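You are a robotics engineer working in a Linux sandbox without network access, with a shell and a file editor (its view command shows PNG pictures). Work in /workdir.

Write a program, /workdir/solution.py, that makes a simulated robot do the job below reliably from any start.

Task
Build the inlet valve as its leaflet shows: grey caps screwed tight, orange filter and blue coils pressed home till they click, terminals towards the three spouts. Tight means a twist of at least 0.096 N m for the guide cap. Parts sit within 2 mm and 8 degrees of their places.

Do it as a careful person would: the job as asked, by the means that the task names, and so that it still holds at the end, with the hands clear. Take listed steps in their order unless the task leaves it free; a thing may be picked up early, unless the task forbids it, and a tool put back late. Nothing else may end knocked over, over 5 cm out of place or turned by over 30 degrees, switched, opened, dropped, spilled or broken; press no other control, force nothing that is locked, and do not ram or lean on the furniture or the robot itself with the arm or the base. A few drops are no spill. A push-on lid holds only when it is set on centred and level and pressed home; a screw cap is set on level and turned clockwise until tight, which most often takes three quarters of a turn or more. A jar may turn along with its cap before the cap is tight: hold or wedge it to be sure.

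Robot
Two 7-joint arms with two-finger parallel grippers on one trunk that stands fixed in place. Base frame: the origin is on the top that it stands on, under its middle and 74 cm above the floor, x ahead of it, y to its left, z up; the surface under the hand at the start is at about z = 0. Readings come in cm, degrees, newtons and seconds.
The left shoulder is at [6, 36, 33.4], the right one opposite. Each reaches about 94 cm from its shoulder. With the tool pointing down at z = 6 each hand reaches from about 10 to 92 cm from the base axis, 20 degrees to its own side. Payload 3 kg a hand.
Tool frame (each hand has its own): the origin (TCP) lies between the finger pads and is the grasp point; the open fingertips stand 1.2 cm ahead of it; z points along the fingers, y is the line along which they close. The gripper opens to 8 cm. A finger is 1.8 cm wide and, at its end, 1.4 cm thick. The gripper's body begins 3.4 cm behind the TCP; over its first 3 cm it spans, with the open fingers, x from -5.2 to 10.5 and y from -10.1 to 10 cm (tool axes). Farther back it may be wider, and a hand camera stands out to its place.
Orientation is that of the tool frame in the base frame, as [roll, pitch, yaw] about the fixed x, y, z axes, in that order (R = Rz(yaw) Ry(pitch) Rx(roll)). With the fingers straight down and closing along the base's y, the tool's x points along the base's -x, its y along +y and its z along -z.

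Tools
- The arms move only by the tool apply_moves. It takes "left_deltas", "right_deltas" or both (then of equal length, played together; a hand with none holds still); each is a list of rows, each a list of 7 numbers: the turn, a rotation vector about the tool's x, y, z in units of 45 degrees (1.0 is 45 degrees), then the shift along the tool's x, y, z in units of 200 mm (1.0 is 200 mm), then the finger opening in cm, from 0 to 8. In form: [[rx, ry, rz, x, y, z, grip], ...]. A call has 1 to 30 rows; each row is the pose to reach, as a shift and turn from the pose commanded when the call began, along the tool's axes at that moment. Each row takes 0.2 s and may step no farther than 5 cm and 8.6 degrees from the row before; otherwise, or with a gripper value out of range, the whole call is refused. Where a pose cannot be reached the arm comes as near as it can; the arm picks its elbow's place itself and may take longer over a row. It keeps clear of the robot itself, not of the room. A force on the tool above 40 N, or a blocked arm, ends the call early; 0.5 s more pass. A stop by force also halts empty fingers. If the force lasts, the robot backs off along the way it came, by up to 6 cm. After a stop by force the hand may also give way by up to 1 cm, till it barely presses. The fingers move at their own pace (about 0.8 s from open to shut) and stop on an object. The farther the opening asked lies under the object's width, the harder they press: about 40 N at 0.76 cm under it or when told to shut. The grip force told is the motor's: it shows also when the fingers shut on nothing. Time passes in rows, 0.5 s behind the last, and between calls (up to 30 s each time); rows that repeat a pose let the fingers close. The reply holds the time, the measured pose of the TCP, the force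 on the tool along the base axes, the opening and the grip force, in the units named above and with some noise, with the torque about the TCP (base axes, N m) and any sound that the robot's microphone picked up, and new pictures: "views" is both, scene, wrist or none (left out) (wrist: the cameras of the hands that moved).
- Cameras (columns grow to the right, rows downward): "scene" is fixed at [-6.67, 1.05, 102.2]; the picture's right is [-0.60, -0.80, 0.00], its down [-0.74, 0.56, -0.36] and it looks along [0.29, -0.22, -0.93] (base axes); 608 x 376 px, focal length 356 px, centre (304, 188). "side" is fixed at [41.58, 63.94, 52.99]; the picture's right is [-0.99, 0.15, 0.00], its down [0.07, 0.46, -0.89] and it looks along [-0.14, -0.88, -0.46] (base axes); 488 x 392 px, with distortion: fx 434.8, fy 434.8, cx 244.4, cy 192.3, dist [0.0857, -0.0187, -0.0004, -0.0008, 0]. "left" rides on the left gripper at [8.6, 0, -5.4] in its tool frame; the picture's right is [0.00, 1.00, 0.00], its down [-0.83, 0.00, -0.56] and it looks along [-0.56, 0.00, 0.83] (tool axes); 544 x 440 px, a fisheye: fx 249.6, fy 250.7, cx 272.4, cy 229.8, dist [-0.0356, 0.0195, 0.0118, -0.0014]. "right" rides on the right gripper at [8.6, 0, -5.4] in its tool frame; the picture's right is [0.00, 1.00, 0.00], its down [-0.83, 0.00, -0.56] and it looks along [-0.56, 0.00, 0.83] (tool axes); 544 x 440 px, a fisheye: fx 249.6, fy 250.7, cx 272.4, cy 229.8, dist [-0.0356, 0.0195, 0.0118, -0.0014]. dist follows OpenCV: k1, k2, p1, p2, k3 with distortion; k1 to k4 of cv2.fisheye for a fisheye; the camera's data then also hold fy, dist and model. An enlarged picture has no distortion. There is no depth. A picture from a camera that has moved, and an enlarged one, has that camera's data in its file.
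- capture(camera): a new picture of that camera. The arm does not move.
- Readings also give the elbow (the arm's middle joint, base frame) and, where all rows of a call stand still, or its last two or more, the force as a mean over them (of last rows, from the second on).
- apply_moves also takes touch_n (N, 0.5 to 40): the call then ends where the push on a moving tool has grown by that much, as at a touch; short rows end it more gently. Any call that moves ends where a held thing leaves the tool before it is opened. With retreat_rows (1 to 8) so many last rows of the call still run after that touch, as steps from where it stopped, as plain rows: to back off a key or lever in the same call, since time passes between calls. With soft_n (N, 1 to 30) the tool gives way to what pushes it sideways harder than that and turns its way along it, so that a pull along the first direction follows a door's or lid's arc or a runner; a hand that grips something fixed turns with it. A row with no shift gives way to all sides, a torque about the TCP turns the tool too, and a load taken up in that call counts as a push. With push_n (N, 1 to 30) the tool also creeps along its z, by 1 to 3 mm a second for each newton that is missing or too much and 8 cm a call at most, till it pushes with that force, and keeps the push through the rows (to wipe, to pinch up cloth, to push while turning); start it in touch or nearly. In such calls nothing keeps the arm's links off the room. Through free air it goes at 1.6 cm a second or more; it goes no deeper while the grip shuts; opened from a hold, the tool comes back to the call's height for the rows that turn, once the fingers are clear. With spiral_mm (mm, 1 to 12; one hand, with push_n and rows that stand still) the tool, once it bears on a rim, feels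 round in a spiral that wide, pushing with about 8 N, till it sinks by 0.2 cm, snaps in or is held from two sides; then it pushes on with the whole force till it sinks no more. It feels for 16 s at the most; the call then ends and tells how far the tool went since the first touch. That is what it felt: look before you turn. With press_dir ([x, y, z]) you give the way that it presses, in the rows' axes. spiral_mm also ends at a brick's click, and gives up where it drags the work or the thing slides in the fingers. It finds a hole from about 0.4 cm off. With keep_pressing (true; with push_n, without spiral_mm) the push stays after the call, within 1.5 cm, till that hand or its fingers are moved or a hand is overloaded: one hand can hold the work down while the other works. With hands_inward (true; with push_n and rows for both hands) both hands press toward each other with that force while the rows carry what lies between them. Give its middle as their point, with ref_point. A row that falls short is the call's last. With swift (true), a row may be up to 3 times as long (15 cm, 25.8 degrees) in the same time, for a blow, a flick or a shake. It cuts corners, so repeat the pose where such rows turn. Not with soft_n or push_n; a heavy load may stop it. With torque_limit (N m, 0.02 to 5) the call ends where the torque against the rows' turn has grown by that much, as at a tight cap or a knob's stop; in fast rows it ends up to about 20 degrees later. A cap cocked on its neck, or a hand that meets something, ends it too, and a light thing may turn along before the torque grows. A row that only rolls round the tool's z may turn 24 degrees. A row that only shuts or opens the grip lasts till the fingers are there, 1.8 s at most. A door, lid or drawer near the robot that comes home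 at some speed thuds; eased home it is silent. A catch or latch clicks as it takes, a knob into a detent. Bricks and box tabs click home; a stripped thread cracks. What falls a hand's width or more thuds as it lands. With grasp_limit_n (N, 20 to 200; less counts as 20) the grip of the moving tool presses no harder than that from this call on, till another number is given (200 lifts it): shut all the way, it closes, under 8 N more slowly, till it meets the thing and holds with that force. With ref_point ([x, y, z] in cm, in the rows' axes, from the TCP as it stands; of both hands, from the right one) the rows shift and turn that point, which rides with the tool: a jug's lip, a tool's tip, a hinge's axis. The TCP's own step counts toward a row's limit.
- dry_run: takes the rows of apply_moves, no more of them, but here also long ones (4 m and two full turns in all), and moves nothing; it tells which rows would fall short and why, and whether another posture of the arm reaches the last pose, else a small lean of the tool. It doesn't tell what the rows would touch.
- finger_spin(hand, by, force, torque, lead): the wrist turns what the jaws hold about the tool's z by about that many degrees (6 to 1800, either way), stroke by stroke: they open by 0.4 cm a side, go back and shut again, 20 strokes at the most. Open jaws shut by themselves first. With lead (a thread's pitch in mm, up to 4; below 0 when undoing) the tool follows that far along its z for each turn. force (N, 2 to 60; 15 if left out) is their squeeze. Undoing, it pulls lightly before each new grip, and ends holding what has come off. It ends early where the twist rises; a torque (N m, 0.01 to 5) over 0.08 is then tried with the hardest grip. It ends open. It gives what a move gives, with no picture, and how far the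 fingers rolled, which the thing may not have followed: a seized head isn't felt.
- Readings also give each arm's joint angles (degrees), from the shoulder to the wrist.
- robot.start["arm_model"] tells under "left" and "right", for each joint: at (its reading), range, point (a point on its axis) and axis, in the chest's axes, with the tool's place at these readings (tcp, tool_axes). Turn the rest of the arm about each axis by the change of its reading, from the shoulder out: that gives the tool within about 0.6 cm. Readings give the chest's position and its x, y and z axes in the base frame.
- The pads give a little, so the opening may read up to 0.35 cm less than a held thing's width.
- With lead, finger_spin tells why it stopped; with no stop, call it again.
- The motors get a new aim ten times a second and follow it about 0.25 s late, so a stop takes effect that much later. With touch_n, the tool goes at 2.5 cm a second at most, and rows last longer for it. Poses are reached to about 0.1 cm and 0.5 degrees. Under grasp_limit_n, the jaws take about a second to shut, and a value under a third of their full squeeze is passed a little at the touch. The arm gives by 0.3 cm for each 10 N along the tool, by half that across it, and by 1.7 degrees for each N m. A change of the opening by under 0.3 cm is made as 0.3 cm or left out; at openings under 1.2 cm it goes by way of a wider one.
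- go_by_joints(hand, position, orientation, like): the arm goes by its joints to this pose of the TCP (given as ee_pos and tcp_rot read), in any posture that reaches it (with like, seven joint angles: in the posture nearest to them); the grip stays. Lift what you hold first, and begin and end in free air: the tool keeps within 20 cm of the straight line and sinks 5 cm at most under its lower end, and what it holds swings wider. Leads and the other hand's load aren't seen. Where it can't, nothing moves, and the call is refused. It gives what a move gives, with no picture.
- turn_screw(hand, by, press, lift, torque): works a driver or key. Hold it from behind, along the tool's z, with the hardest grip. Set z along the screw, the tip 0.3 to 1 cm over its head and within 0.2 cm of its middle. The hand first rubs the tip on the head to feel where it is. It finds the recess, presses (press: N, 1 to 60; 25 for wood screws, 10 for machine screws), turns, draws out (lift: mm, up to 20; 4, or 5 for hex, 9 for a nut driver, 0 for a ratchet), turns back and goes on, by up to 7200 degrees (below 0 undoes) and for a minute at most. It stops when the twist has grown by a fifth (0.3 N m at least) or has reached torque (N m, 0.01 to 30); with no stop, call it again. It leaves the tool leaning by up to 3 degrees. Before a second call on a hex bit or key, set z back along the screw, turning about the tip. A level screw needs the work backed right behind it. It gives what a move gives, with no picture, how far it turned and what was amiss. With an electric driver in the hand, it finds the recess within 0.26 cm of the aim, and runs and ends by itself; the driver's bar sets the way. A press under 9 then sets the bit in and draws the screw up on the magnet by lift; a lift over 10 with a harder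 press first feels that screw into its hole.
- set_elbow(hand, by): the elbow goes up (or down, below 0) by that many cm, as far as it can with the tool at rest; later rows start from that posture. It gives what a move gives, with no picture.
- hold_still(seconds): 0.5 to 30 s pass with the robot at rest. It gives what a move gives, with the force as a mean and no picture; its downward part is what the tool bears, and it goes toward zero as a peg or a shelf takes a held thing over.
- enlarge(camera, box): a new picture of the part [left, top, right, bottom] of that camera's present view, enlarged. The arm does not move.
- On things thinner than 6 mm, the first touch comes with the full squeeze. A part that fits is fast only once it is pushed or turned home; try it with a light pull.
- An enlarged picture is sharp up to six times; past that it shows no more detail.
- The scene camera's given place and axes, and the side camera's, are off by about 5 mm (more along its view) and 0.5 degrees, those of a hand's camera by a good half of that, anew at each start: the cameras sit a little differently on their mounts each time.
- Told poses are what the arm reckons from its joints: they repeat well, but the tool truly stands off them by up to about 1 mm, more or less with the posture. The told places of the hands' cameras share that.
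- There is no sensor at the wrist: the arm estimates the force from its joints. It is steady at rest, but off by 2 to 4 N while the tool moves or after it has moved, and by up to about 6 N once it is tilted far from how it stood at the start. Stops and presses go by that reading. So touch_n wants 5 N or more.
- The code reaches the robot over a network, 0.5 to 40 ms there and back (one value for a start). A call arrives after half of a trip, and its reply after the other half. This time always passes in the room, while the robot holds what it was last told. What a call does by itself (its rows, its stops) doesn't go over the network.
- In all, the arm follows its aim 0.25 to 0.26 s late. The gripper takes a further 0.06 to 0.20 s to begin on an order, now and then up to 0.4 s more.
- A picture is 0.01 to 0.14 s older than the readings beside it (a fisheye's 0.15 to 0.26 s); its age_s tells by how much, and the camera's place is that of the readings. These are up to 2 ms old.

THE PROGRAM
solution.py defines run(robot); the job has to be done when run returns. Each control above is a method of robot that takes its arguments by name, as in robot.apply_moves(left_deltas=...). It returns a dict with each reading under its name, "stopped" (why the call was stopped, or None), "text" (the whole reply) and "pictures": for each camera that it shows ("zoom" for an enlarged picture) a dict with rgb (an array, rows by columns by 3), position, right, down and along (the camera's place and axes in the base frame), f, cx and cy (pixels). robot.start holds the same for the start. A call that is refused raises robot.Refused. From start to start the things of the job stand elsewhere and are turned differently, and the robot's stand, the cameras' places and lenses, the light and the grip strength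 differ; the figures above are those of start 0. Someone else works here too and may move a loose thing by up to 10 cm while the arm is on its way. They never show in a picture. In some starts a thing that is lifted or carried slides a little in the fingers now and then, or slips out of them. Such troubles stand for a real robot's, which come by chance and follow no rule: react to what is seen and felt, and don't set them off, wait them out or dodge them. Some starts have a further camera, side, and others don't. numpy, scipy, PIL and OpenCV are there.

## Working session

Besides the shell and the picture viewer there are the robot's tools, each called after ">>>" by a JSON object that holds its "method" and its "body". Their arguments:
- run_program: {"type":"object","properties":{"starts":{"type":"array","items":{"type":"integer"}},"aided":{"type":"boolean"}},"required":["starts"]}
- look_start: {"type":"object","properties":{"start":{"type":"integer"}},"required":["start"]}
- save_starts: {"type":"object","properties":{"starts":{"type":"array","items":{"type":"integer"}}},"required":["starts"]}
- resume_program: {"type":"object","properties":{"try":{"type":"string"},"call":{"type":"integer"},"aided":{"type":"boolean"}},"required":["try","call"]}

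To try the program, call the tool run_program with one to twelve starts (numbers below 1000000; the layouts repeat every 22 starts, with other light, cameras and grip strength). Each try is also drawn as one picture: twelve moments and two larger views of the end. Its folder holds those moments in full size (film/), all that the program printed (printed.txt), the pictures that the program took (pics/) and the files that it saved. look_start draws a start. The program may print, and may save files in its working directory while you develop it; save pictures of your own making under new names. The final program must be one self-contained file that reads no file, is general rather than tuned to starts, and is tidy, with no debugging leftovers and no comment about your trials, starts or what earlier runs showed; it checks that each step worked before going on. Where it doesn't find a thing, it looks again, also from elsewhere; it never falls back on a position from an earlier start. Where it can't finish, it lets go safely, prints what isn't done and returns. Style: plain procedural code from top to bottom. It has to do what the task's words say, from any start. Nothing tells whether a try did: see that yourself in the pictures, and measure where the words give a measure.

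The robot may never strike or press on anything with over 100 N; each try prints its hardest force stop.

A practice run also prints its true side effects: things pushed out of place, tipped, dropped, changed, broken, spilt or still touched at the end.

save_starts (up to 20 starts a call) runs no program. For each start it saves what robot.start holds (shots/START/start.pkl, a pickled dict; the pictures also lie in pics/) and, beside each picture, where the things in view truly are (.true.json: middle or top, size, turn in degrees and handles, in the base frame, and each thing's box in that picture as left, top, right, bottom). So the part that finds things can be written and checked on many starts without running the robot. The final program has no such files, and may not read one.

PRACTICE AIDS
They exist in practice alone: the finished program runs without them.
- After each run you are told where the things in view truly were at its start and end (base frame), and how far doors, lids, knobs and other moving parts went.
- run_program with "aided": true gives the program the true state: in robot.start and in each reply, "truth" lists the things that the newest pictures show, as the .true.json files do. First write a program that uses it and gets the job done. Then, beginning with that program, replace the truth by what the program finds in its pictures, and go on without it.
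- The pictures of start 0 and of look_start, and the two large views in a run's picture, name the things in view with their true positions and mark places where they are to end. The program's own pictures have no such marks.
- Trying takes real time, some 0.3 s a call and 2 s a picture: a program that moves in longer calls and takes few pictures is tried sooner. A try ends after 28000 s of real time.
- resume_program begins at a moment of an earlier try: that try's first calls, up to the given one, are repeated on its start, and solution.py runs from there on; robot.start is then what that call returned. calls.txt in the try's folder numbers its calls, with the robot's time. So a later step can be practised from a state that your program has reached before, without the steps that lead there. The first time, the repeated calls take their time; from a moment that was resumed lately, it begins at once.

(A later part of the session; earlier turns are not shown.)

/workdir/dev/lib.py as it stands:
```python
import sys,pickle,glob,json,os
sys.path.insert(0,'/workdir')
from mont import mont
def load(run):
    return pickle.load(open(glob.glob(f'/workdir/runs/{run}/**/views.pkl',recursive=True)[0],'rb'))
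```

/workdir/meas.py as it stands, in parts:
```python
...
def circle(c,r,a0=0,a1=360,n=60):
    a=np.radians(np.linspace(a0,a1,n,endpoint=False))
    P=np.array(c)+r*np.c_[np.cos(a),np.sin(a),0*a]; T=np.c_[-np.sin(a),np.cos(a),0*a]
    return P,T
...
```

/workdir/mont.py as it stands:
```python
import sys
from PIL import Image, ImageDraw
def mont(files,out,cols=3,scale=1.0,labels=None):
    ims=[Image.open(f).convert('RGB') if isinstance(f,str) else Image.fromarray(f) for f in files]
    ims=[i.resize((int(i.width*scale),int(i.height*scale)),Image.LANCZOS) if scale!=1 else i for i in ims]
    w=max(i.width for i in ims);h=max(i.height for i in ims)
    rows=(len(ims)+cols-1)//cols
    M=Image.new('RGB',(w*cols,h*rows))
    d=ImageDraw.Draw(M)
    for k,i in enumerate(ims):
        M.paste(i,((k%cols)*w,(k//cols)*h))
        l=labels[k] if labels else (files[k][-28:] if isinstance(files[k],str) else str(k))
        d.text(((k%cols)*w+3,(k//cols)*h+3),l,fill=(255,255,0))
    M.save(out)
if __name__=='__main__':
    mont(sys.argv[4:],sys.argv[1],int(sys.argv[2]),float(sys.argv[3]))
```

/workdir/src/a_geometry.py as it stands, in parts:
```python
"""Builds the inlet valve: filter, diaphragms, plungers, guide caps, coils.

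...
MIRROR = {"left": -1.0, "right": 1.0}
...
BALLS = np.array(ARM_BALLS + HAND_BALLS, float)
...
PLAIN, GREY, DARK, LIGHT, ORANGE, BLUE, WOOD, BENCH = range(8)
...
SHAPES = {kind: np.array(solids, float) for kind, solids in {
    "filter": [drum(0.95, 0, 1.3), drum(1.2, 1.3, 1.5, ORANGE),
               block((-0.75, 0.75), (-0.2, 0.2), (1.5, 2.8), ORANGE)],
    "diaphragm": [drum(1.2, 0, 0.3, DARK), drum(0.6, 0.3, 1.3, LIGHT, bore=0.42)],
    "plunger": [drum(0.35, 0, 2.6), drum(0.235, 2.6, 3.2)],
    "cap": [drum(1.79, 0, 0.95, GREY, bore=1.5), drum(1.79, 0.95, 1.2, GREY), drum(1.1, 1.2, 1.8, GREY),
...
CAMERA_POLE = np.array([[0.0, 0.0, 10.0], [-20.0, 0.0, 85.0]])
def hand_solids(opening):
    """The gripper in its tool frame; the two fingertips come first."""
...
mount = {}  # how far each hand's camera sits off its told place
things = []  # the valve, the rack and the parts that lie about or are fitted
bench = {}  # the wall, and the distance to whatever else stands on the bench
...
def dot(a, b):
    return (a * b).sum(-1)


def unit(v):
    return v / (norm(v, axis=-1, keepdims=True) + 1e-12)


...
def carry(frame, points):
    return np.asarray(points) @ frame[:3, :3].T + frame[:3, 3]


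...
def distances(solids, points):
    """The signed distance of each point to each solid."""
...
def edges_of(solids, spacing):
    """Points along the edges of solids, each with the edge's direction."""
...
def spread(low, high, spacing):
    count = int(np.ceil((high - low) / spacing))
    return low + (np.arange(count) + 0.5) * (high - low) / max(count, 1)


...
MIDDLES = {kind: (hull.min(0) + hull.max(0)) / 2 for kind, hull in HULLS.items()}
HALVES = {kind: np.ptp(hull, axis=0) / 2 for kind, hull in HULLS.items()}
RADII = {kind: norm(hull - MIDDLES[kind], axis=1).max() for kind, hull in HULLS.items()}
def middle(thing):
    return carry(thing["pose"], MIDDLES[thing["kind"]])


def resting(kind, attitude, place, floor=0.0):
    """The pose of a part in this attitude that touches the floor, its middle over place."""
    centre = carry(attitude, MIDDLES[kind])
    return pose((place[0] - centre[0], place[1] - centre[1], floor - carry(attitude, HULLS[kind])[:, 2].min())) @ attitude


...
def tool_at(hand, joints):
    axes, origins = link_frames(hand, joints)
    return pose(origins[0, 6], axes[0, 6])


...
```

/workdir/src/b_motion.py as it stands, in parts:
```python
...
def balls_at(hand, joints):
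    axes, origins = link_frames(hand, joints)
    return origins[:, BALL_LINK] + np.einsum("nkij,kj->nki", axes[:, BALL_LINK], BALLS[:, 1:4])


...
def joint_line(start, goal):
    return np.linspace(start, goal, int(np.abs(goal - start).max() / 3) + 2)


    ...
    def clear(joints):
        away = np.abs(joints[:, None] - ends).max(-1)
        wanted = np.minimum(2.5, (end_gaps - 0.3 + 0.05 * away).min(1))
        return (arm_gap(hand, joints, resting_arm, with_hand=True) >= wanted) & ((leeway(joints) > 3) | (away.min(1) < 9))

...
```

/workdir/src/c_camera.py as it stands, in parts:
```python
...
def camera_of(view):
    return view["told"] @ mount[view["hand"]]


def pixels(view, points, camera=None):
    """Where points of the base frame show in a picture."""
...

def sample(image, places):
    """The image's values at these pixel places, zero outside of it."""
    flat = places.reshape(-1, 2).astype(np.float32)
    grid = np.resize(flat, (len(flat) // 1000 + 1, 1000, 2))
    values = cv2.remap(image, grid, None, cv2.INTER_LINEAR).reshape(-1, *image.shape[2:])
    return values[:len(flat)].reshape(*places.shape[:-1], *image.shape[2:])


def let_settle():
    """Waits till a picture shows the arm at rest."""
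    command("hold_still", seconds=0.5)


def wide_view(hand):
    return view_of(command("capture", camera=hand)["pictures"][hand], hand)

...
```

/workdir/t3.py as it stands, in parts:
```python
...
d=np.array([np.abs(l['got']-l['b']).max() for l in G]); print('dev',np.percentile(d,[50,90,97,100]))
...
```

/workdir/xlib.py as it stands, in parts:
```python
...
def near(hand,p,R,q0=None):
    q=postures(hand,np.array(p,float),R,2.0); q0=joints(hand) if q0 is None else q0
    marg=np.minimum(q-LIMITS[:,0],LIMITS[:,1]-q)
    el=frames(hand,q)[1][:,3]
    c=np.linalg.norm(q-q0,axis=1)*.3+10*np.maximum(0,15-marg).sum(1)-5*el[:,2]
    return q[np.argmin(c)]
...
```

```bash
cd /workdir && cat >> t3.py <<'E'
print('-----')
print([(int(l['got'][3]),int(l['got'][4]*MIRROR[l['hand']])) for l in G if l['got'][3]>158])
def pole_gap(l):
    c=balls_at(l['hand'],joint_line(l['a'],l['b'])); p=CAMERA_POLE[1]-CAMERA_POLE[0]; al=np.clip(dot(c-CAMERA_POLE[0],p)/dot(p,p),0,1)
    return (norm(c-CAMERA_POLE[0]-al[...,None]*p,axis=-1)-BALLS[:,4]).min()
pg=np.array([pole_gap(l) for l in G]); i=np.argsort(pg)[:14]; print(np.c_[pg[i],res[i],d[i]].T)
i=np.argsort(F[:,2])[:24]; print(np.c_[F[i,2],res[i],d[i]].T)
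i=np.argsort(F[:,0])[:24]; print(np.c_[F[i,0],res[i],d[i]].T)
for P in ([0,-25,0,115,0,85,0],[0,-30,0,95,0,90,0],[0,-35,0,85,0,70,0],[0,-20,0,80,0,80,0]):
    P=np.array(P,float); c=balls_at('right',P)[0]; print(P,tool_at('right',P)[:3,3],c.min(0),c.max(0))
E
python3 t3.py | sed -n '/^-----/,$p'
```

```text
-----
[(169, 80), (164, 74), (158, 74), (164, 45), (166, -63), (160, -61), (162, -156), (161, 53), (158, -24), (158, -82), (163, -66), (160, -104), (159, 138), (165, 81), (160, -152), (163, -86), (166, -19), (162, 20), (158, 148), (159, -138), (162, -35), (167, 74), (159, -53), (165, -117), (160, -76), (160, -40), (161, -52), (166, 79), (169, 96), (158, 69), (160, 101), (160, 138), (161, 29), (166, -94), (158, 145), (161, 77), (164, -48), (166, 56), (160, -151), (163, -104), (165, -58), (164, 70), (167, -62), (162, -151), (168, 57), (163, -30), (167, 58), (170, 65), (167, 160), (166, 55), (166, 37), (167, 60), (163, 153), (169, 140), (165, 64), (166, 69), (160, 56), (161, 76), (168, 72), (162, 51), (160, 80), (164, 50), (159, 26), (158, 54)]
[[ 6.6  6.7  6.8  6.9  6.9  7.   7.4  7.6  7.7  7.7  7.8  8.   8.1  8.2]
 [ 0.3 -0.3 -0.3 -0.2 -0.4 -0.1 -0.3 -0.2  0.1 -0.4  0.6 -0.2 -0.3 -0.3]
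 [61.8  0.4  1.4  2.6  4.2  2.7  1.2  1.   0.3  0.3  2.9  0.8  4.6  0.8]]
[[ 1.   1.   1.4  1.4  2.7  2.8  2.8  2.8  2.8  2.9  2.9  2.9  3.   3.3  3.4  3.4  3.4  3.5  3.5  3.6  3.6  3.7  3.7  3.7]
 [-0.3 -0.2  0.  -0.3 -0.3 -0.1  0.8 -0.3 -0.2  0.   0.3  0.5 -0.1  0.2 -0.3 -0.4 -0.5  0.3 -0.4  0.6  0.7 -0.2 -0.4 -0.2]
 [ 0.7  0.4  4.5  1.8  1.3  0.7  2.3  0.7  0.4 12.8  3.2  1.4  0.3  0.1  1.5  1.4  0.5  0.7  2.8  2.9  0.2  2.   3.1  0.3]]
[[ 1.3  1.4  1.4  1.5  1.5  2.   2.5  2.9  2.9  3.1  3.1  3.1  3.1  3.1  3.2  3.3  3.4  3.4  3.4  3.6  3.7  3.8  3.9  3.9]
 [-0.2 -0.5 -0.1 -0.2 -0.2 -0.4 -0.2 -0.4  0.1  0.2 -0.2 -0.   0.3 -0.1 -0.3 -0.2 -0.2 -0.5  0.1  1.3  0.4 -0.   0.  -0.3]
 [ 6.5  4.6  2.3  5.5  7.1  3.9  5.7  2.   0.7  0.2  3.   1.3  2.7  1.7  1.2  3.1  0.9  5.   5.5  0.7  1.6  2.2  0.6  5.3]]
[  0. -25.   0. 115.   0.  85.   0.] [ 49.1 -36.   53.9] [ -5.2 -43.5  16.4] [ 51.6 -27.   78. ]
[  0. -30.   0.  95.   0.  90.   0.] [ 45.4 -36.   73.6] [ -7.3 -43.5  16.4] [ 46.2 -27.   95.5]
[  0. -35.   0.  85.   0.  70.   0.] [ 41.1 -36.   92.3] [ -9.3 -43.5  16.4] [ 42.8 -27.  104.4]
[  0. -20.   0.  80.   0.  80.   0.] [ 52.1 -36.   82.1] [ -3.1 -43.5  16.4] [ 53.4 -27.  100.6]
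```

```bash
cd /workdir
cat > dev/lib.py <<'E'
import sys,pickle,glob,json,os
sys.path.insert(0,'/workdir')
from mont import mont
def load(run):
    return pickle.load(open(glob.glob(f'/workdir/runs/{run}/**/views.pkl',recursive=True)[0],'rb'))
SURVEYS=sorted([os.path.basename(p) for p in glob.glob('/workdir/runs/01[78]_start*')],key=lambda s:int(s.split('start')[1]))
def source(g,upto='z'):
    for f in sorted(glob.glob('/workdir/src/*.py')):
        if os.path.basename(f)[0]<=upto: exec(compile(open(f).read(),f,'exec'),g)
    g['np'].set_printoptions(precision=2,suppress=True,linewidth=170)
E
cat > t4.py <<'E'
import sys; sys.path.insert(0,'dev')
from lib import *; source(globals())
ims=[];ims2=[]
for r in SURVEYS:
    d=load(r); v=[v for v in d['views'] if v['name']=='wide'][2]
    L=np.log(cv2.GaussianBlur(v['rgb'].astype(np.float32),(0,0),1.2)+4)
    a,b=L[...,0]-L[...,1],L[...,2]-L[...,1]
    g=-(a+b)/2; w=(a-b)/2
    sub=(slice(100,300),slice(150,400)); g0=np.median(g[sub]); m=np.abs(g[sub]-g0)<.02; w0=np.median(w[sub][m])
    hb=(slice(415,435),slice(220,320)); print(r[4:],np.array([g0,w0,g0-np.median(g[hb]),w0-np.median(w[hb])]).round(3).tolist(),end='; ')
    ims.append(v['rgb']); ims2.append(np.clip(np.stack([128+(w-w0)*800,200+(g-g0)*2000,128-(w-w0)*800],-1),0,255).astype(np.uint8))
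mont(ims,'v/a.png',4,.75); mont(ims2,'v/b.png',4,.75)
E
python3 t4.py
```

```text
start0 [0.10400000214576721, -0.06300000101327896, 0.09600000083446503, -0.05900000035762787]; start1 [0.10999999940395355, 0.039000000804662704, 0.08399999886751175, -0.07800000160932541]; start2 [0.09000000357627869, 0.017000000923871994, 0.10000000149011612, -0.03700000047683716]; start3 [0.09799999743700027, -0.012000000104308128, 0.10700000077486038, -0.04100000113248825]; start4 [0.09399999678134918, -0.014000000432133675, 0.09399999678134918, -0.052000001072883606]; start5 [0.09000000357627869, 0.0010000000474974513, 0.10199999809265137, -0.04800000041723251]; start6 [0.11999999731779099, -0.012000000104308128, 0.10599999874830246, -0.04500000178813934]; start7 [0.11599999666213989, -0.04500000178813934, 0.10400000214576721, -0.04399999976158142]; start8 [0.12300000339746475, -0.02500000037252903, 0.10400000214576721, -0.04500000178813934]; start9 [0.0689999982714653, -0.02500000037252903, 0.09300000220537186, -0.0430000014603138]; start10 [0.06400000303983688, -0.04600000008940697, 0.10499999672174454, -0.03999999910593033]; start11 [0.12700000405311584, 0.004999999888241291, 0.09600000083446503, -0.04399999976158142]; start12 [0.12300000339746475, -0.07599999755620956, 0.10999999940395355, -0.05299999937415123]; start13 [0.11599999666213989, -0.04899999871850014, 0.10499999672174454, -0.05299999937415123]; start14 [0.12399999797344208, -0.06599999964237213, 0.10199999809265137, -0.06800000369548798]; start15 [0.125, 0.014000000432133675, 0.10199999809265137, -0.04100000113248825]; 
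```

View /workdir/v/a.png

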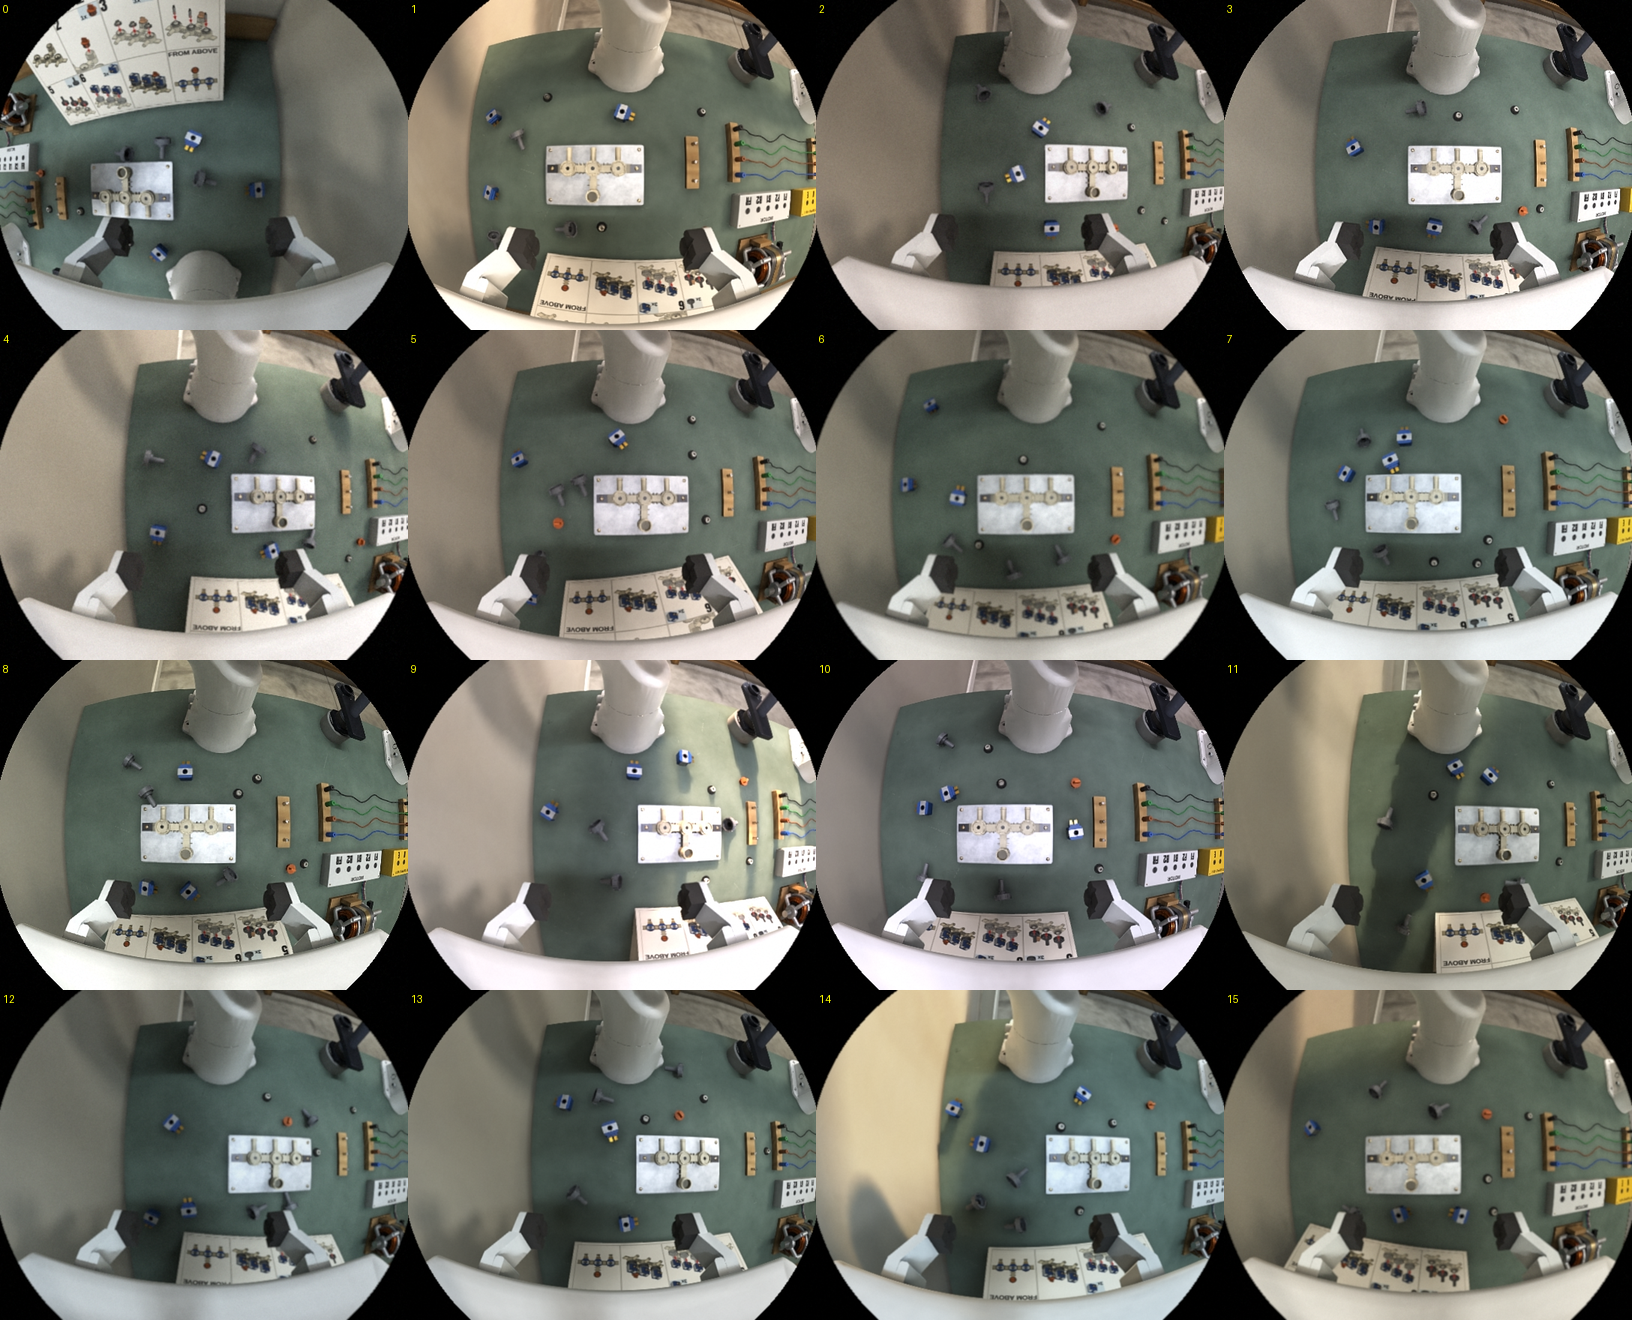

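View /workdir/v/b.png

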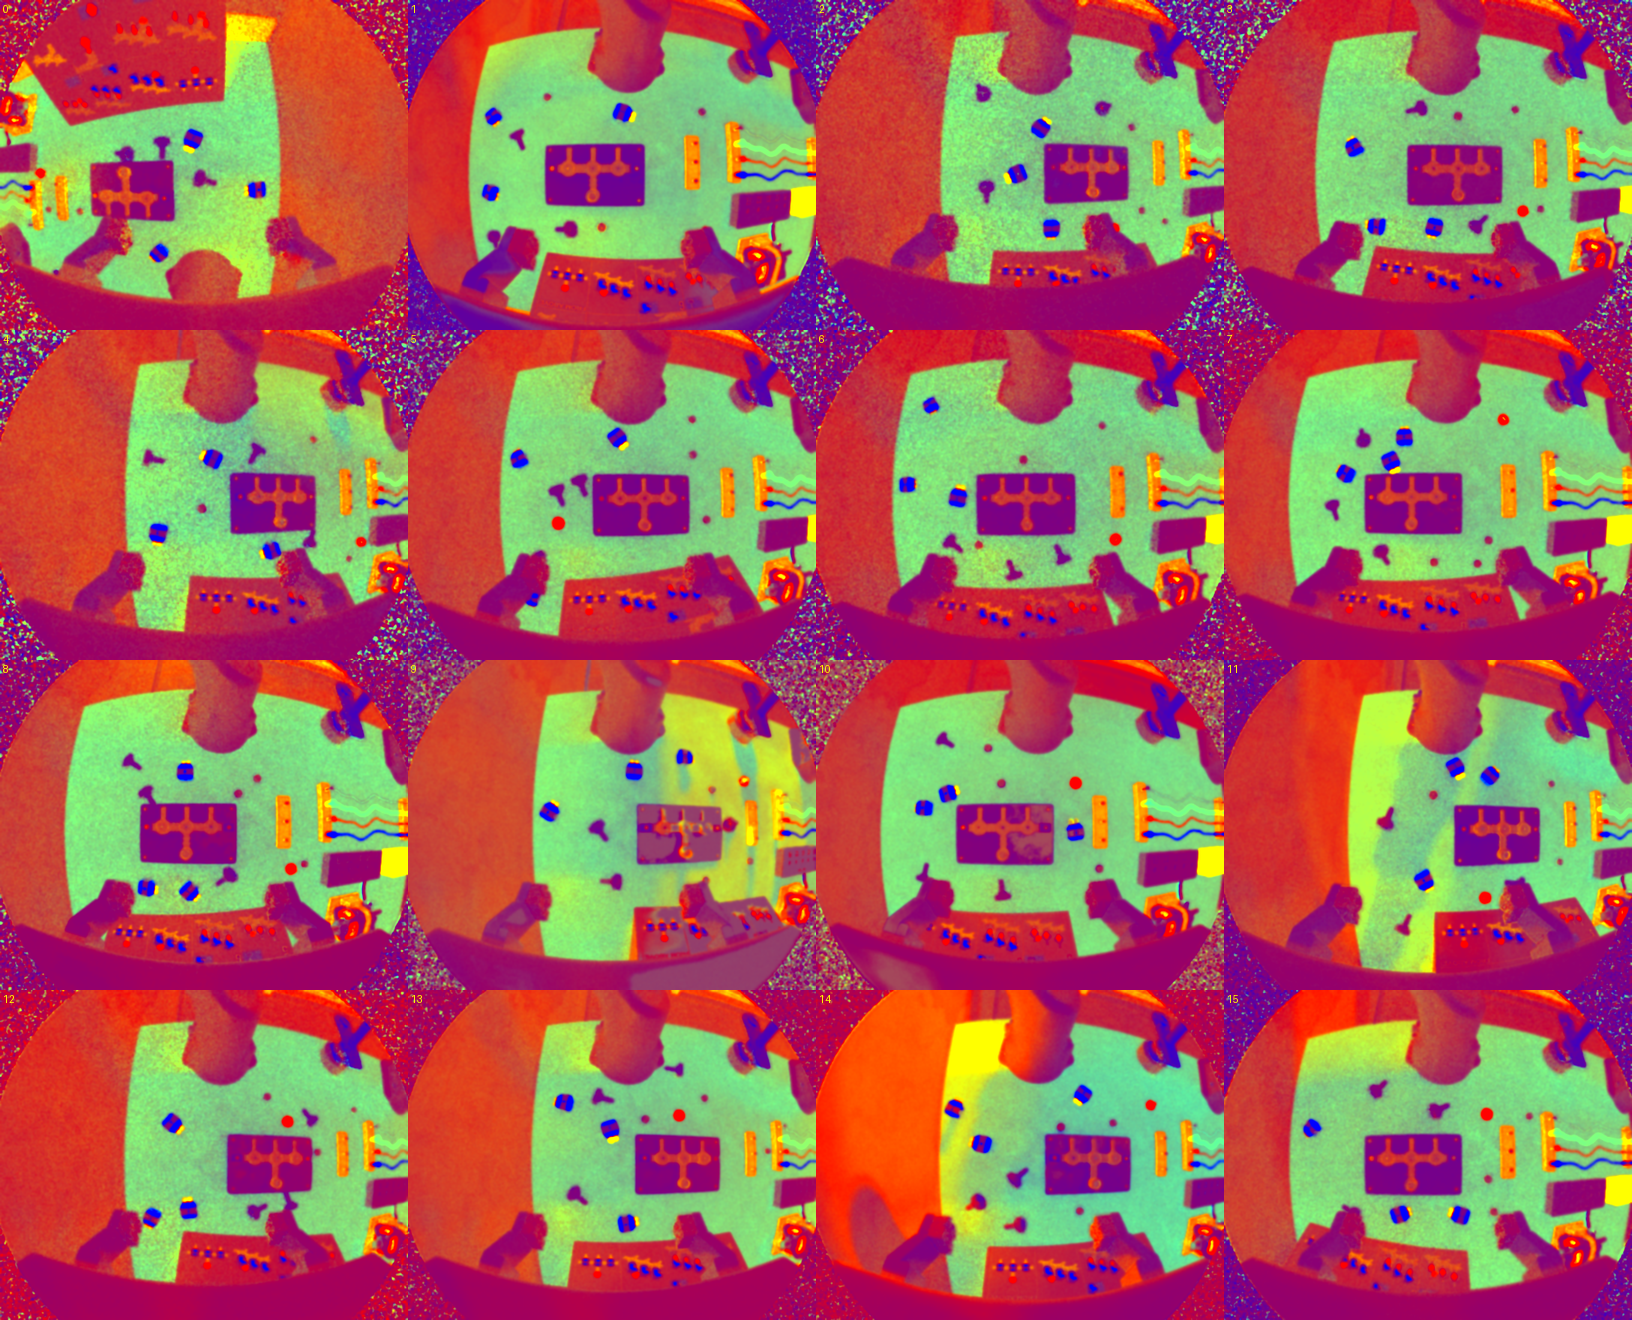

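```bash
cd /workdir && cat > src/d_vision.py <<'E'


# ---------------------------------------------------------------- colours and edges

def tints(view):
    """For each pixel its brightness, how green and how warm it is, all as logarithms."""
    red, green, blue = np.moveaxis(np.log(cv2.GaussianBlur(view["rgb"].astype(np.float32), (0, 0), 1.2) + 4), -1, 0)
    return green, green - (red + blue) / 2, (red - blue) / 2


def learn_bench_tint(view):
    """Takes the green of the bench from a wide view, with the grey gripper at its lower edge for comparison."""
    bright, green, warm = tints(view)
    rows, columns = bright.shape
    gripper = np.s_[rows - 25:rows - 5, columns // 2 - 50:columns // 2 + 50]
    chosen = (green > np.median(green[gripper]) + 0.05) & (np.abs(warm - np.median(warm[gripper])) < 0.2) & (bright > 3.4)
    bench_tint[view["hand"]] = np.median(green[chosen]), np.median(warm[chosen])


def above(values, limit, softness):
    return 0.5 + 0.5 * np.tanh((values - limit) / softness)


def colour_maps(view):
    """How much each pixel looks like each of the colours; PLAIN is anything but the bench."""
    if "colours" not in view:
        bright, green, warm = tints(view)
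        warm = warm - bench_tint[view["hand"]][1]
        green = green - bench_tint[view["hand"]][0] - 0.1 * warm
        blue, reddish = above(-warm, 0.17, 0.05), above(warm, 0.26, 0.04)
        pale = (1 - blue) * (1 - reddish)
        top = pale * above(green, -0.05, 0.02) * above(bright, 3.0, 0.2)
        share = cv2.blur(top, (91, 91)) + 1e-3
        bright = bright - (cv2.blur(top * bright, (91, 91)) + 1e-3 * np.median(bright)) / share
        orange = reddish * above(-green, 0.14, 0.05)
        light = above(bright, 0.4, 0.15)
        view["colours"] = np.stack([1 - top, (pale - top) * (1 - light), (1 - top) * above(-bright, 0.35, 0.2),
                                    (pale - top) * above(bright, 0.15, 0.15), orange, blue, reddish - orange, top])
    return view["colours"]


def slopes(view, scale, blur):
    """The picture's gradients across and down, for brightness and tint."""
    small = cv2.resize(view["rgb"].astype(np.float32), None, fx=scale, fy=scale, interpolation=cv2.INTER_AREA)
    logs = np.log(cv2.GaussianBlur(small, (0, 0), blur) + 12)
    mean = logs.mean(-1, keepdims=True)
    mixed = mean + 2.5 * (logs - mean)
    return cv2.Sobel(mixed, -1, 1, 0, scale=1 / 8), cv2.Sobel(mixed, -1, 0, 1, scale=1 / 8)


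def edge_maps(view, scale):
    """How plainly an edge passes near each pixel, for eight directions."""
    across, down = slopes(view, scale, 0.6)
    xx, xy, yy = dot(across, across), dot(across, down), dot(down, down)
    total = xx + yy + 2 * np.median(xx + yy) + 0.04 ** 2
    maps = [np.maximum((xx - yy) * np.cos(a) + 2 * xy * np.sin(a), 0) / total for a in np.arange(8) * np.pi / 4]
    return np.stack([cv2.GaussianBlur(layer.astype(np.float32) ** 2, (0, 0), 0.7) for layer in maps])


# ---------------------------------------------------------------- what a thing looks like

RAY = np.cumsum(np.linspace(0.04, 0.35, 36))


def hidden(points, eye, solids):
    rays = points[:, None] + unit(eye - points)[:, None] * RAY[:, None]
    return (distances(solids, rays) < -0.012).any((1, 2))


def outline(kind, eye, spacing):
    """The points and directions of the edges that are seen of a thing from a place in its own frame."""
    rows = [edges_of(SHAPES[kind], spacing)]
    for x, y, hx, hy, radius, _, foot, top, _ in SHAPES[kind]:
        away = np.hypot(eye[0] - x, eye[1] - y)
        if 0 < radius < away:
            for a in np.arctan2(eye[1] - y, eye[0] - x) + np.array([-1, 1]) * np.arccos(radius / away):
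                c, s = np.cos(a), np.sin(a)
                rows.append([(x + radius * c + hx * np.sign(c), y + radius * s + hy * np.sign(s), z, 0, 0, 1)
                             for z in spread(foot, top, spacing)])
    rows = np.vstack(rows)
    rows = rows[np.abs(dot(rows[:, 3:], unit(eye - rows[:, :3]))) < 0.93]
    rows = rows[~hidden(rows[:, :3], eye, SHAPES[kind])]
    return rows[:, :3], rows[:, 3:]


@lru_cache(maxsize=None)
def template(kind, eye):
    """A thing as seen from a place: its outline, and points of its faces and around it with their colours."""
    eye, size = np.array(eye), RADII[kind]
    toward = unit(MIDDLES[kind] - eye)
    side = unit(np.cross(toward, (0.3, 0.5, 0.81)))
    grid = np.linspace(-1.3 * size, 1.3 * size, 22)
    plane = (MIDDLES[kind] + grid[:, None, None] * side + grid[:, None] * np.cross(toward, side)).reshape(-1, 3)
    ways = unit(plane - eye)
    points, nearest = plane - 1.3 * size * ways, np.full(len(plane), np.inf)
    for _ in range(20):
        gaps = distances(SHAPES[kind], points)
        nearest = np.minimum(nearest, gaps.min(1))
        points = points + ways * np.clip(gaps.min(1), 0, size)[:, None]
    face, ring = nearest < 0.03, (nearest > 0.08 * size) & (nearest < 0.3 * size)
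    colours = np.concatenate([SHAPES[kind][gaps.argmin(1)[face], 8], np.full(ring.sum(), BENCH)]).astype(int)
    weights = np.concatenate([np.full(face.sum(), 0.35 / face.sum()), np.full(ring.sum(), 0.25 / ring.sum())])
    return *outline(kind, eye, 0.12 * np.sqrt(size) + 0.02 * size), np.vstack([points[face], plane[ring]]), colours, weights


def attitudes_of(*rests):
    """For each tilt about y, roll about the thing's axis, range of yaw and handicap: the attitudes."""
    return [(turn(Z, yaw) @ turn(Y, tilt) @ turn(Z, roll), handicap)
            for tilt, roll, yaws, handicap in rests for yaw in range(0, yaws, 10)]


RESTS = {"filter": attitudes_of((0, 0, 180, 0), (79, 90, 360, 0.05), (79, 0, 360, 0.05), (109, 0, 360, 0.05),
                                (127, 90, 360, 0.05)),
         "diaphragm": attitudes_of((0, 0, 1, 0), (121, 0, 360, 0.05), (180, 0, 1, 0.05)),
         "plunger": attitudes_of((0, 0, 1, 0.05), (90, 0, 360, 0.05)),
         "cap": attitudes_of((0, 0, 1, 0), (110.5, 0, 360, 0), (95, 0, 360, 0.02)),
         "coil": attitudes_of((0, 0, 360, 0), (90, 90, 360, 0.05), (90, -90, 360, 0.05), (90, 180, 360, 0.05)),
         "rack": [(turn(Z, yaw), 0) for yaw in range(-90, 90, 5)],
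         "valve": [(turn(Z, yaw), 0) for yaw in range(0, 360, 4)]}


def normals_of(view, points, ways):
    """Where edge points show in a picture, and the directions across the edge there."""
    places = pixels(view, points)
    along = unit(pixels(view, points + 0.01 * ways) - places)
    return places, np.column_stack([along[:, 1], -along[:, 0]])


def search(view, kind, place, radius, floor=0.0):
    """The score and pose of the best match for a thing that rests within a radius of a place."""
    eye = camera_of(view)[:3, 3]
    place = np.array([place[0], place[1], floor + HALVES[kind].min()])
    rate = (pixels(view, place + np.array([X, Y])) - pixels(view, place)).T
    zoom = np.sqrt(abs(np.linalg.det(rate)))
    scale = min(1.0, round(16 / np.sqrt(RADII[kind]) / zoom, 1) or 0.1)
    half = int(radius * zoom * scale) + 1
    if ("layers", scale) not in view:
        colours = [cv2.resize(layer, None, fx=scale, fy=scale, interpolation=cv2.INTER_AREA) for layer in colour_maps(view)]
        view["layers", scale] = np.vstack([colours, edge_maps(view, scale)]).astype(np.float32)
    padded = np.pad(view["layers", scale], [(0, 0)] + [(2 * half + 1, 2 * half + 1)] * 2)
    windows = np.lib.stride_tricks.sliding_window_view(padded, (2 * half + 1, 2 * half + 1), axis=(1, 2))
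    best = -1.0, None
    for attitude, handicap in RESTS[kind]:
        frame = resting(kind, attitude, place, floor)
        towards = unit(carry(inv(frame), eye) - MIDDLES[kind])
        seen_from = MIDDLES[kind] + unit(np.round(towards * 7)) * 2 ** (round(2 * np.log2(norm(eye - place))) / 2)
        points, ways, faces, colours, weights = template(kind, tuple(seen_from))
        places, normals = normals_of(view, carry(frame, points), ways @ frame[:3, :3].T)
        layers = np.concatenate([8 + np.round(np.arctan2(normals[:, 1], normals[:, 0]) * 8 / np.pi) % 8, colours])
        places = (np.vstack([places, pixels(view, carry(frame, faces))]) + 0.5) * scale + half + 1
        u, v = np.clip(places, 0, np.array(windows.shape[2:0:-1]) - 1).astype(int).T
        weights = np.concatenate([np.full(len(points), 0.6 / len(points)), weights]).astype(np.float32)
        scores = np.tensordot(weights, windows[layers.astype(int), v, u], 1) - handicap
        if scores.max() > best[0]:
            shift = (np.array(np.unravel_index(scores.argmax(), scores.shape))[::-1] - half) / scale
            best = scores.max(), pose((*np.linalg.solve(rate, shift), 0)) @ frame
    return best


# ---------------------------------------------------------------- fitting a thing to its edges

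def edge_offsets(view, places, normals, width):
    """How far along each normal the likeliest edge lies, and how much it is trusted."""
    if "slopes" not in view:
        view["slopes"] = np.dstack(slopes(view, 1, 1.2))
        view["grain"] = 2 * np.median(norm(view["slopes"], axis=-1)) + 0.004
    offsets = np.linspace(-2.5, 2.5, 41) * width
    along = np.column_stack([-normals[:, 1], normals[:, 0]])
    probes = places[:, None] + offsets[:, None] * normals[:, None]
    found = sum(sample(view["slopes"], probes + step * along[:, None]) for step in (-2, 0, 2)) / 3
    across, down = found[..., :3], found[..., 3:]
    strength = norm(across * normals[:, None, :1] + down * normals[:, None, 1:], axis=-1)
    aslant = norm(across * along[:, None, :1] + down * along[:, None, 1:], axis=-1)
    before, here, after = strength[:, :-2], strength[:, 1:-1], strength[:, 2:]
    plain = (here > before) & (here >= after) & (here > 2 * aslant[:, 1:-1]) & (here > view["grain"])
    appeal = plain * np.sqrt(here) * np.exp(-0.5 * (offsets[1:-1] / width) ** 2)
    chosen = np.arange(len(places)), appeal.argmax(1)
    peak = 0.5 * (before - after)[chosen] / np.minimum((before - 2 * here + after)[chosen], -1e-9)
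    trust = plain[chosen] * np.minimum(1, here[chosen] / (5 * view["grain"]))
    return offsets[1:-1][chosen[1]] + np.clip(peak, -1, 1) * width / 8, trust


def seen_edges(view, thing):
    """The edges of a thing that a picture shows, with the gripper and the things around it in the way."""
    eye, kind = camera_of(view)[:3, 3], thing["kind"]
    points, ways = outline(kind, carry(inv(thing["pose"]), eye), 0.07 * np.sqrt(RADII[kind]))
    placed = carry(thing["pose"], points)
    places = pixels(view, placed)
    shown = ((places > 3) & (places < np.array(view["rgb"].shape[1::-1]) - 4)).all(1)
    covers = [(hand_solids(view["opening"]), view["tool"])] + [
        (SHAPES[near["kind"]], near["pose"]) for near in things
        if near is not thing and norm(middle(near) - middle(thing)) < RADII[kind] + RADII[near["kind"]] + 2]
    for solids, frame in covers:
        shown[shown] = ~hidden(carry(inv(frame), placed[shown]), carry(inv(frame), eye), solids)
    return points[shown], ways[shown]


def small_change(values):
    return pose(values[:3]) @ turn(values[3:6], 1)


def fit(views, thing, leeways, widths=(0.2, 0.12, 0.07, 0.04, 0.03), axes=np.eye(3), camera_leeways=(0,) * 6):
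    """Moves a thing's pose onto its edges in the pictures and tells what share of them is then met.

    The leeways are how far it is likely to be off in shift and turn along the given axes, and how much
    it may be squashed along their y. With camera leeways the mount of the camera is fitted too.
    """
    hand, pivot = views[0]["hand"], pose(middle(thing), axes)
    local, first_mount = inv(pivot) @ thing["pose"], mount[hand]
    sizes = np.array([*leeways, 0][:7] + [*camera_leeways], float)
    steps = 0.01 * np.diag(sizes)[sizes > 0]
    values = np.zeros(len(sizes))

    def placed(trial):
        return pivot @ small_change(trial) @ np.diag([1, 1 + trial[6], 1, 1]) @ local, first_mount @ small_change(trial[7:])

    for number, width in enumerate(widths):
        if number % 2 == 0:
            edges = [seen_edges(view, thing) for view in views]
        for _ in range(3):
            trials = [placed(values + step) for step in steps]
            rates, misses, trusts = [], [], []
            for view, (points, ways) in zip(views, edges):
                zoom = view["f"] / norm(pivot[:3, 3] - view["told"][:3, 3])
                band = max(width * zoom, 1.2)
                places, normals = normals_of(view, carry(thing["pose"], points), ways @ thing["pose"][:3, :3].T)
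                offsets, trust = edge_offsets(view, places, normals, band)
                rates.append(np.transpose([dot(pixels(view, carry(frame, points), view["told"] @ lens) - places, normals)
                                           for frame, lens in trials]) / (0.01 * band))
                misses.append(offsets / band)
                trusts.append(trust)
            rates, misses, trusts = map(np.concatenate, (rates, misses, trusts))
            weighted = rates.T * 0.3 * trusts / (1 + (misses / 0.7) ** 2)
            values = values + 100 * steps.T @ np.linalg.solve(weighted @ rates + np.eye(len(steps)),
                                                              weighted @ misses - values[sizes > 0] / sizes[sizes > 0])
            thing["pose"], mount[hand] = placed(values)
    thing["pose"] = pivot @ small_change(values) @ local
    return np.sum((trusts > 0) & (np.abs(misses) < 1.3)) / (len(misses) + 5)
E
python3 - <<'E'
s=open('/workdir/src/a_geometry.py').read()
s=s.replace("things = []  #","bench_tint = {}  # the colour of the bench in each hand's camera\nthings = []  #")
open('/workdir/src/a_geometry.py','w').write(s)
s=open('/workdir/src/c_camera.py').read()
a=s.index("def sample"); b=s.index("def let_settle")
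s=s[:a]+'''def sample(image, places):
    """The image's values at a grid of pixel places, zero outside of it."""
    if not places.size:
        return np.zeros(places.shape[:2] + image.shape[2:])
    return cv2.remap(image, places.astype(np.float32), None, cv2.INTER_LINEAR)


def on_level(view, places, height):
    """The points at a height that these pixels of an enlarged picture show."""
    camera = camera_of(view)
    ways = np.column_stack([(places - (view["cx"], view["cy"])) / view["f"], np.ones(len(places))]) @ camera[:3, :3].T
    return camera[:3, 3] + ways * (height - camera[2, 3]) / np.minimum(ways[:, 2:], -1e-3)


'''+s[b:]
open('/workdir/src/c_camera.py','w').write(s)
E
cat >> dev/lib.py <<'E'
KIND={'valve diaphragm':'diaphragm','valve plunger':'plunger','guide cap':'cap','valve coil':'coil','inlet filter':'filter'}
def truth_things(g,truth):
    np=g['np']; out=[]
    for t in truth:
        k=KIND.get(t['name'])
        if not k: continue
        turn,pose,X,Y,Z=g['turn'],g['pose'],g['X'],g['Y'],g['Z']
        if k=='coil': A=turn(Z,t['yaw']-90); c=[0.7,0,1.4]
        elif k=='cap': A=turn(Z,t['yaw'])@turn(Y,t['tilt']); c=[0,0,2.35]
        else: A=turn(Z,t['yaw'])@turn(Y,t['tilt']); c=g['MIDDLES'][k]
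        out.append(dict(kind=k,pose=pose(np.array(t['centre'])-g['carry'](A,c))@A))
    return out
def overlay(g,view,ths,scale=1):
    cv2,np=g['cv2'],g['np']; im=cv2.resize(view['rgb'],None,fx=scale,fy=scale)
    for t in ths:
        p,_=g['seen_edges'](view,t)
        for u,v in (g['pixels'](view,g['carry'](t['pose'],p))+.5)*scale-.5: cv2.circle(im,(int(round(u*16)),int(round(v*16))),9,(255,0,0),-1,cv2.LINE_AA,4)
    return im
def setup(g,d):
    np=g['np']; g['things'].clear(); g['lenses'].update(d['lenses'])
    for h in g['HANDS']:
        g['mount'][h]=np.eye(4)
        w=[v for v in d['views'] if v['name']=='wide' and v['hand']==h]
        g['learn_bench_tint'](w[0] if w else d['lenses'][h])
E
cat > t5.py <<'E'
import sys; sys.path.insert(0,'dev')
from lib import *; source(globals())
ims=[]
for r in ('017_start0','018_start9','018_start11','018_start14'):
    d=load(r); setup(globals(),d)
    for v in [v for v in d['views'] if v['name']=='survey'][4:6]:
        C=colour_maps(v); pal=np.array([[0,0,0],[130,130,130],[60,0,90],[255,255,255],[255,100,0],[0,0,255],[160,120,40],[0,120,0]],np.float32)
        C=C.copy(); C[GREY]*=(1-C[DARK])*(1-C[LIGHT]*.5)
        ims+=[v['rgb'],np.clip(np.tensordot(C,pal,(0,0)),0,255).astype(np.uint8)]
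mont(ims,'v/a.png',4,.7)
E
python3 t5.py
```

```text
(no output)
```

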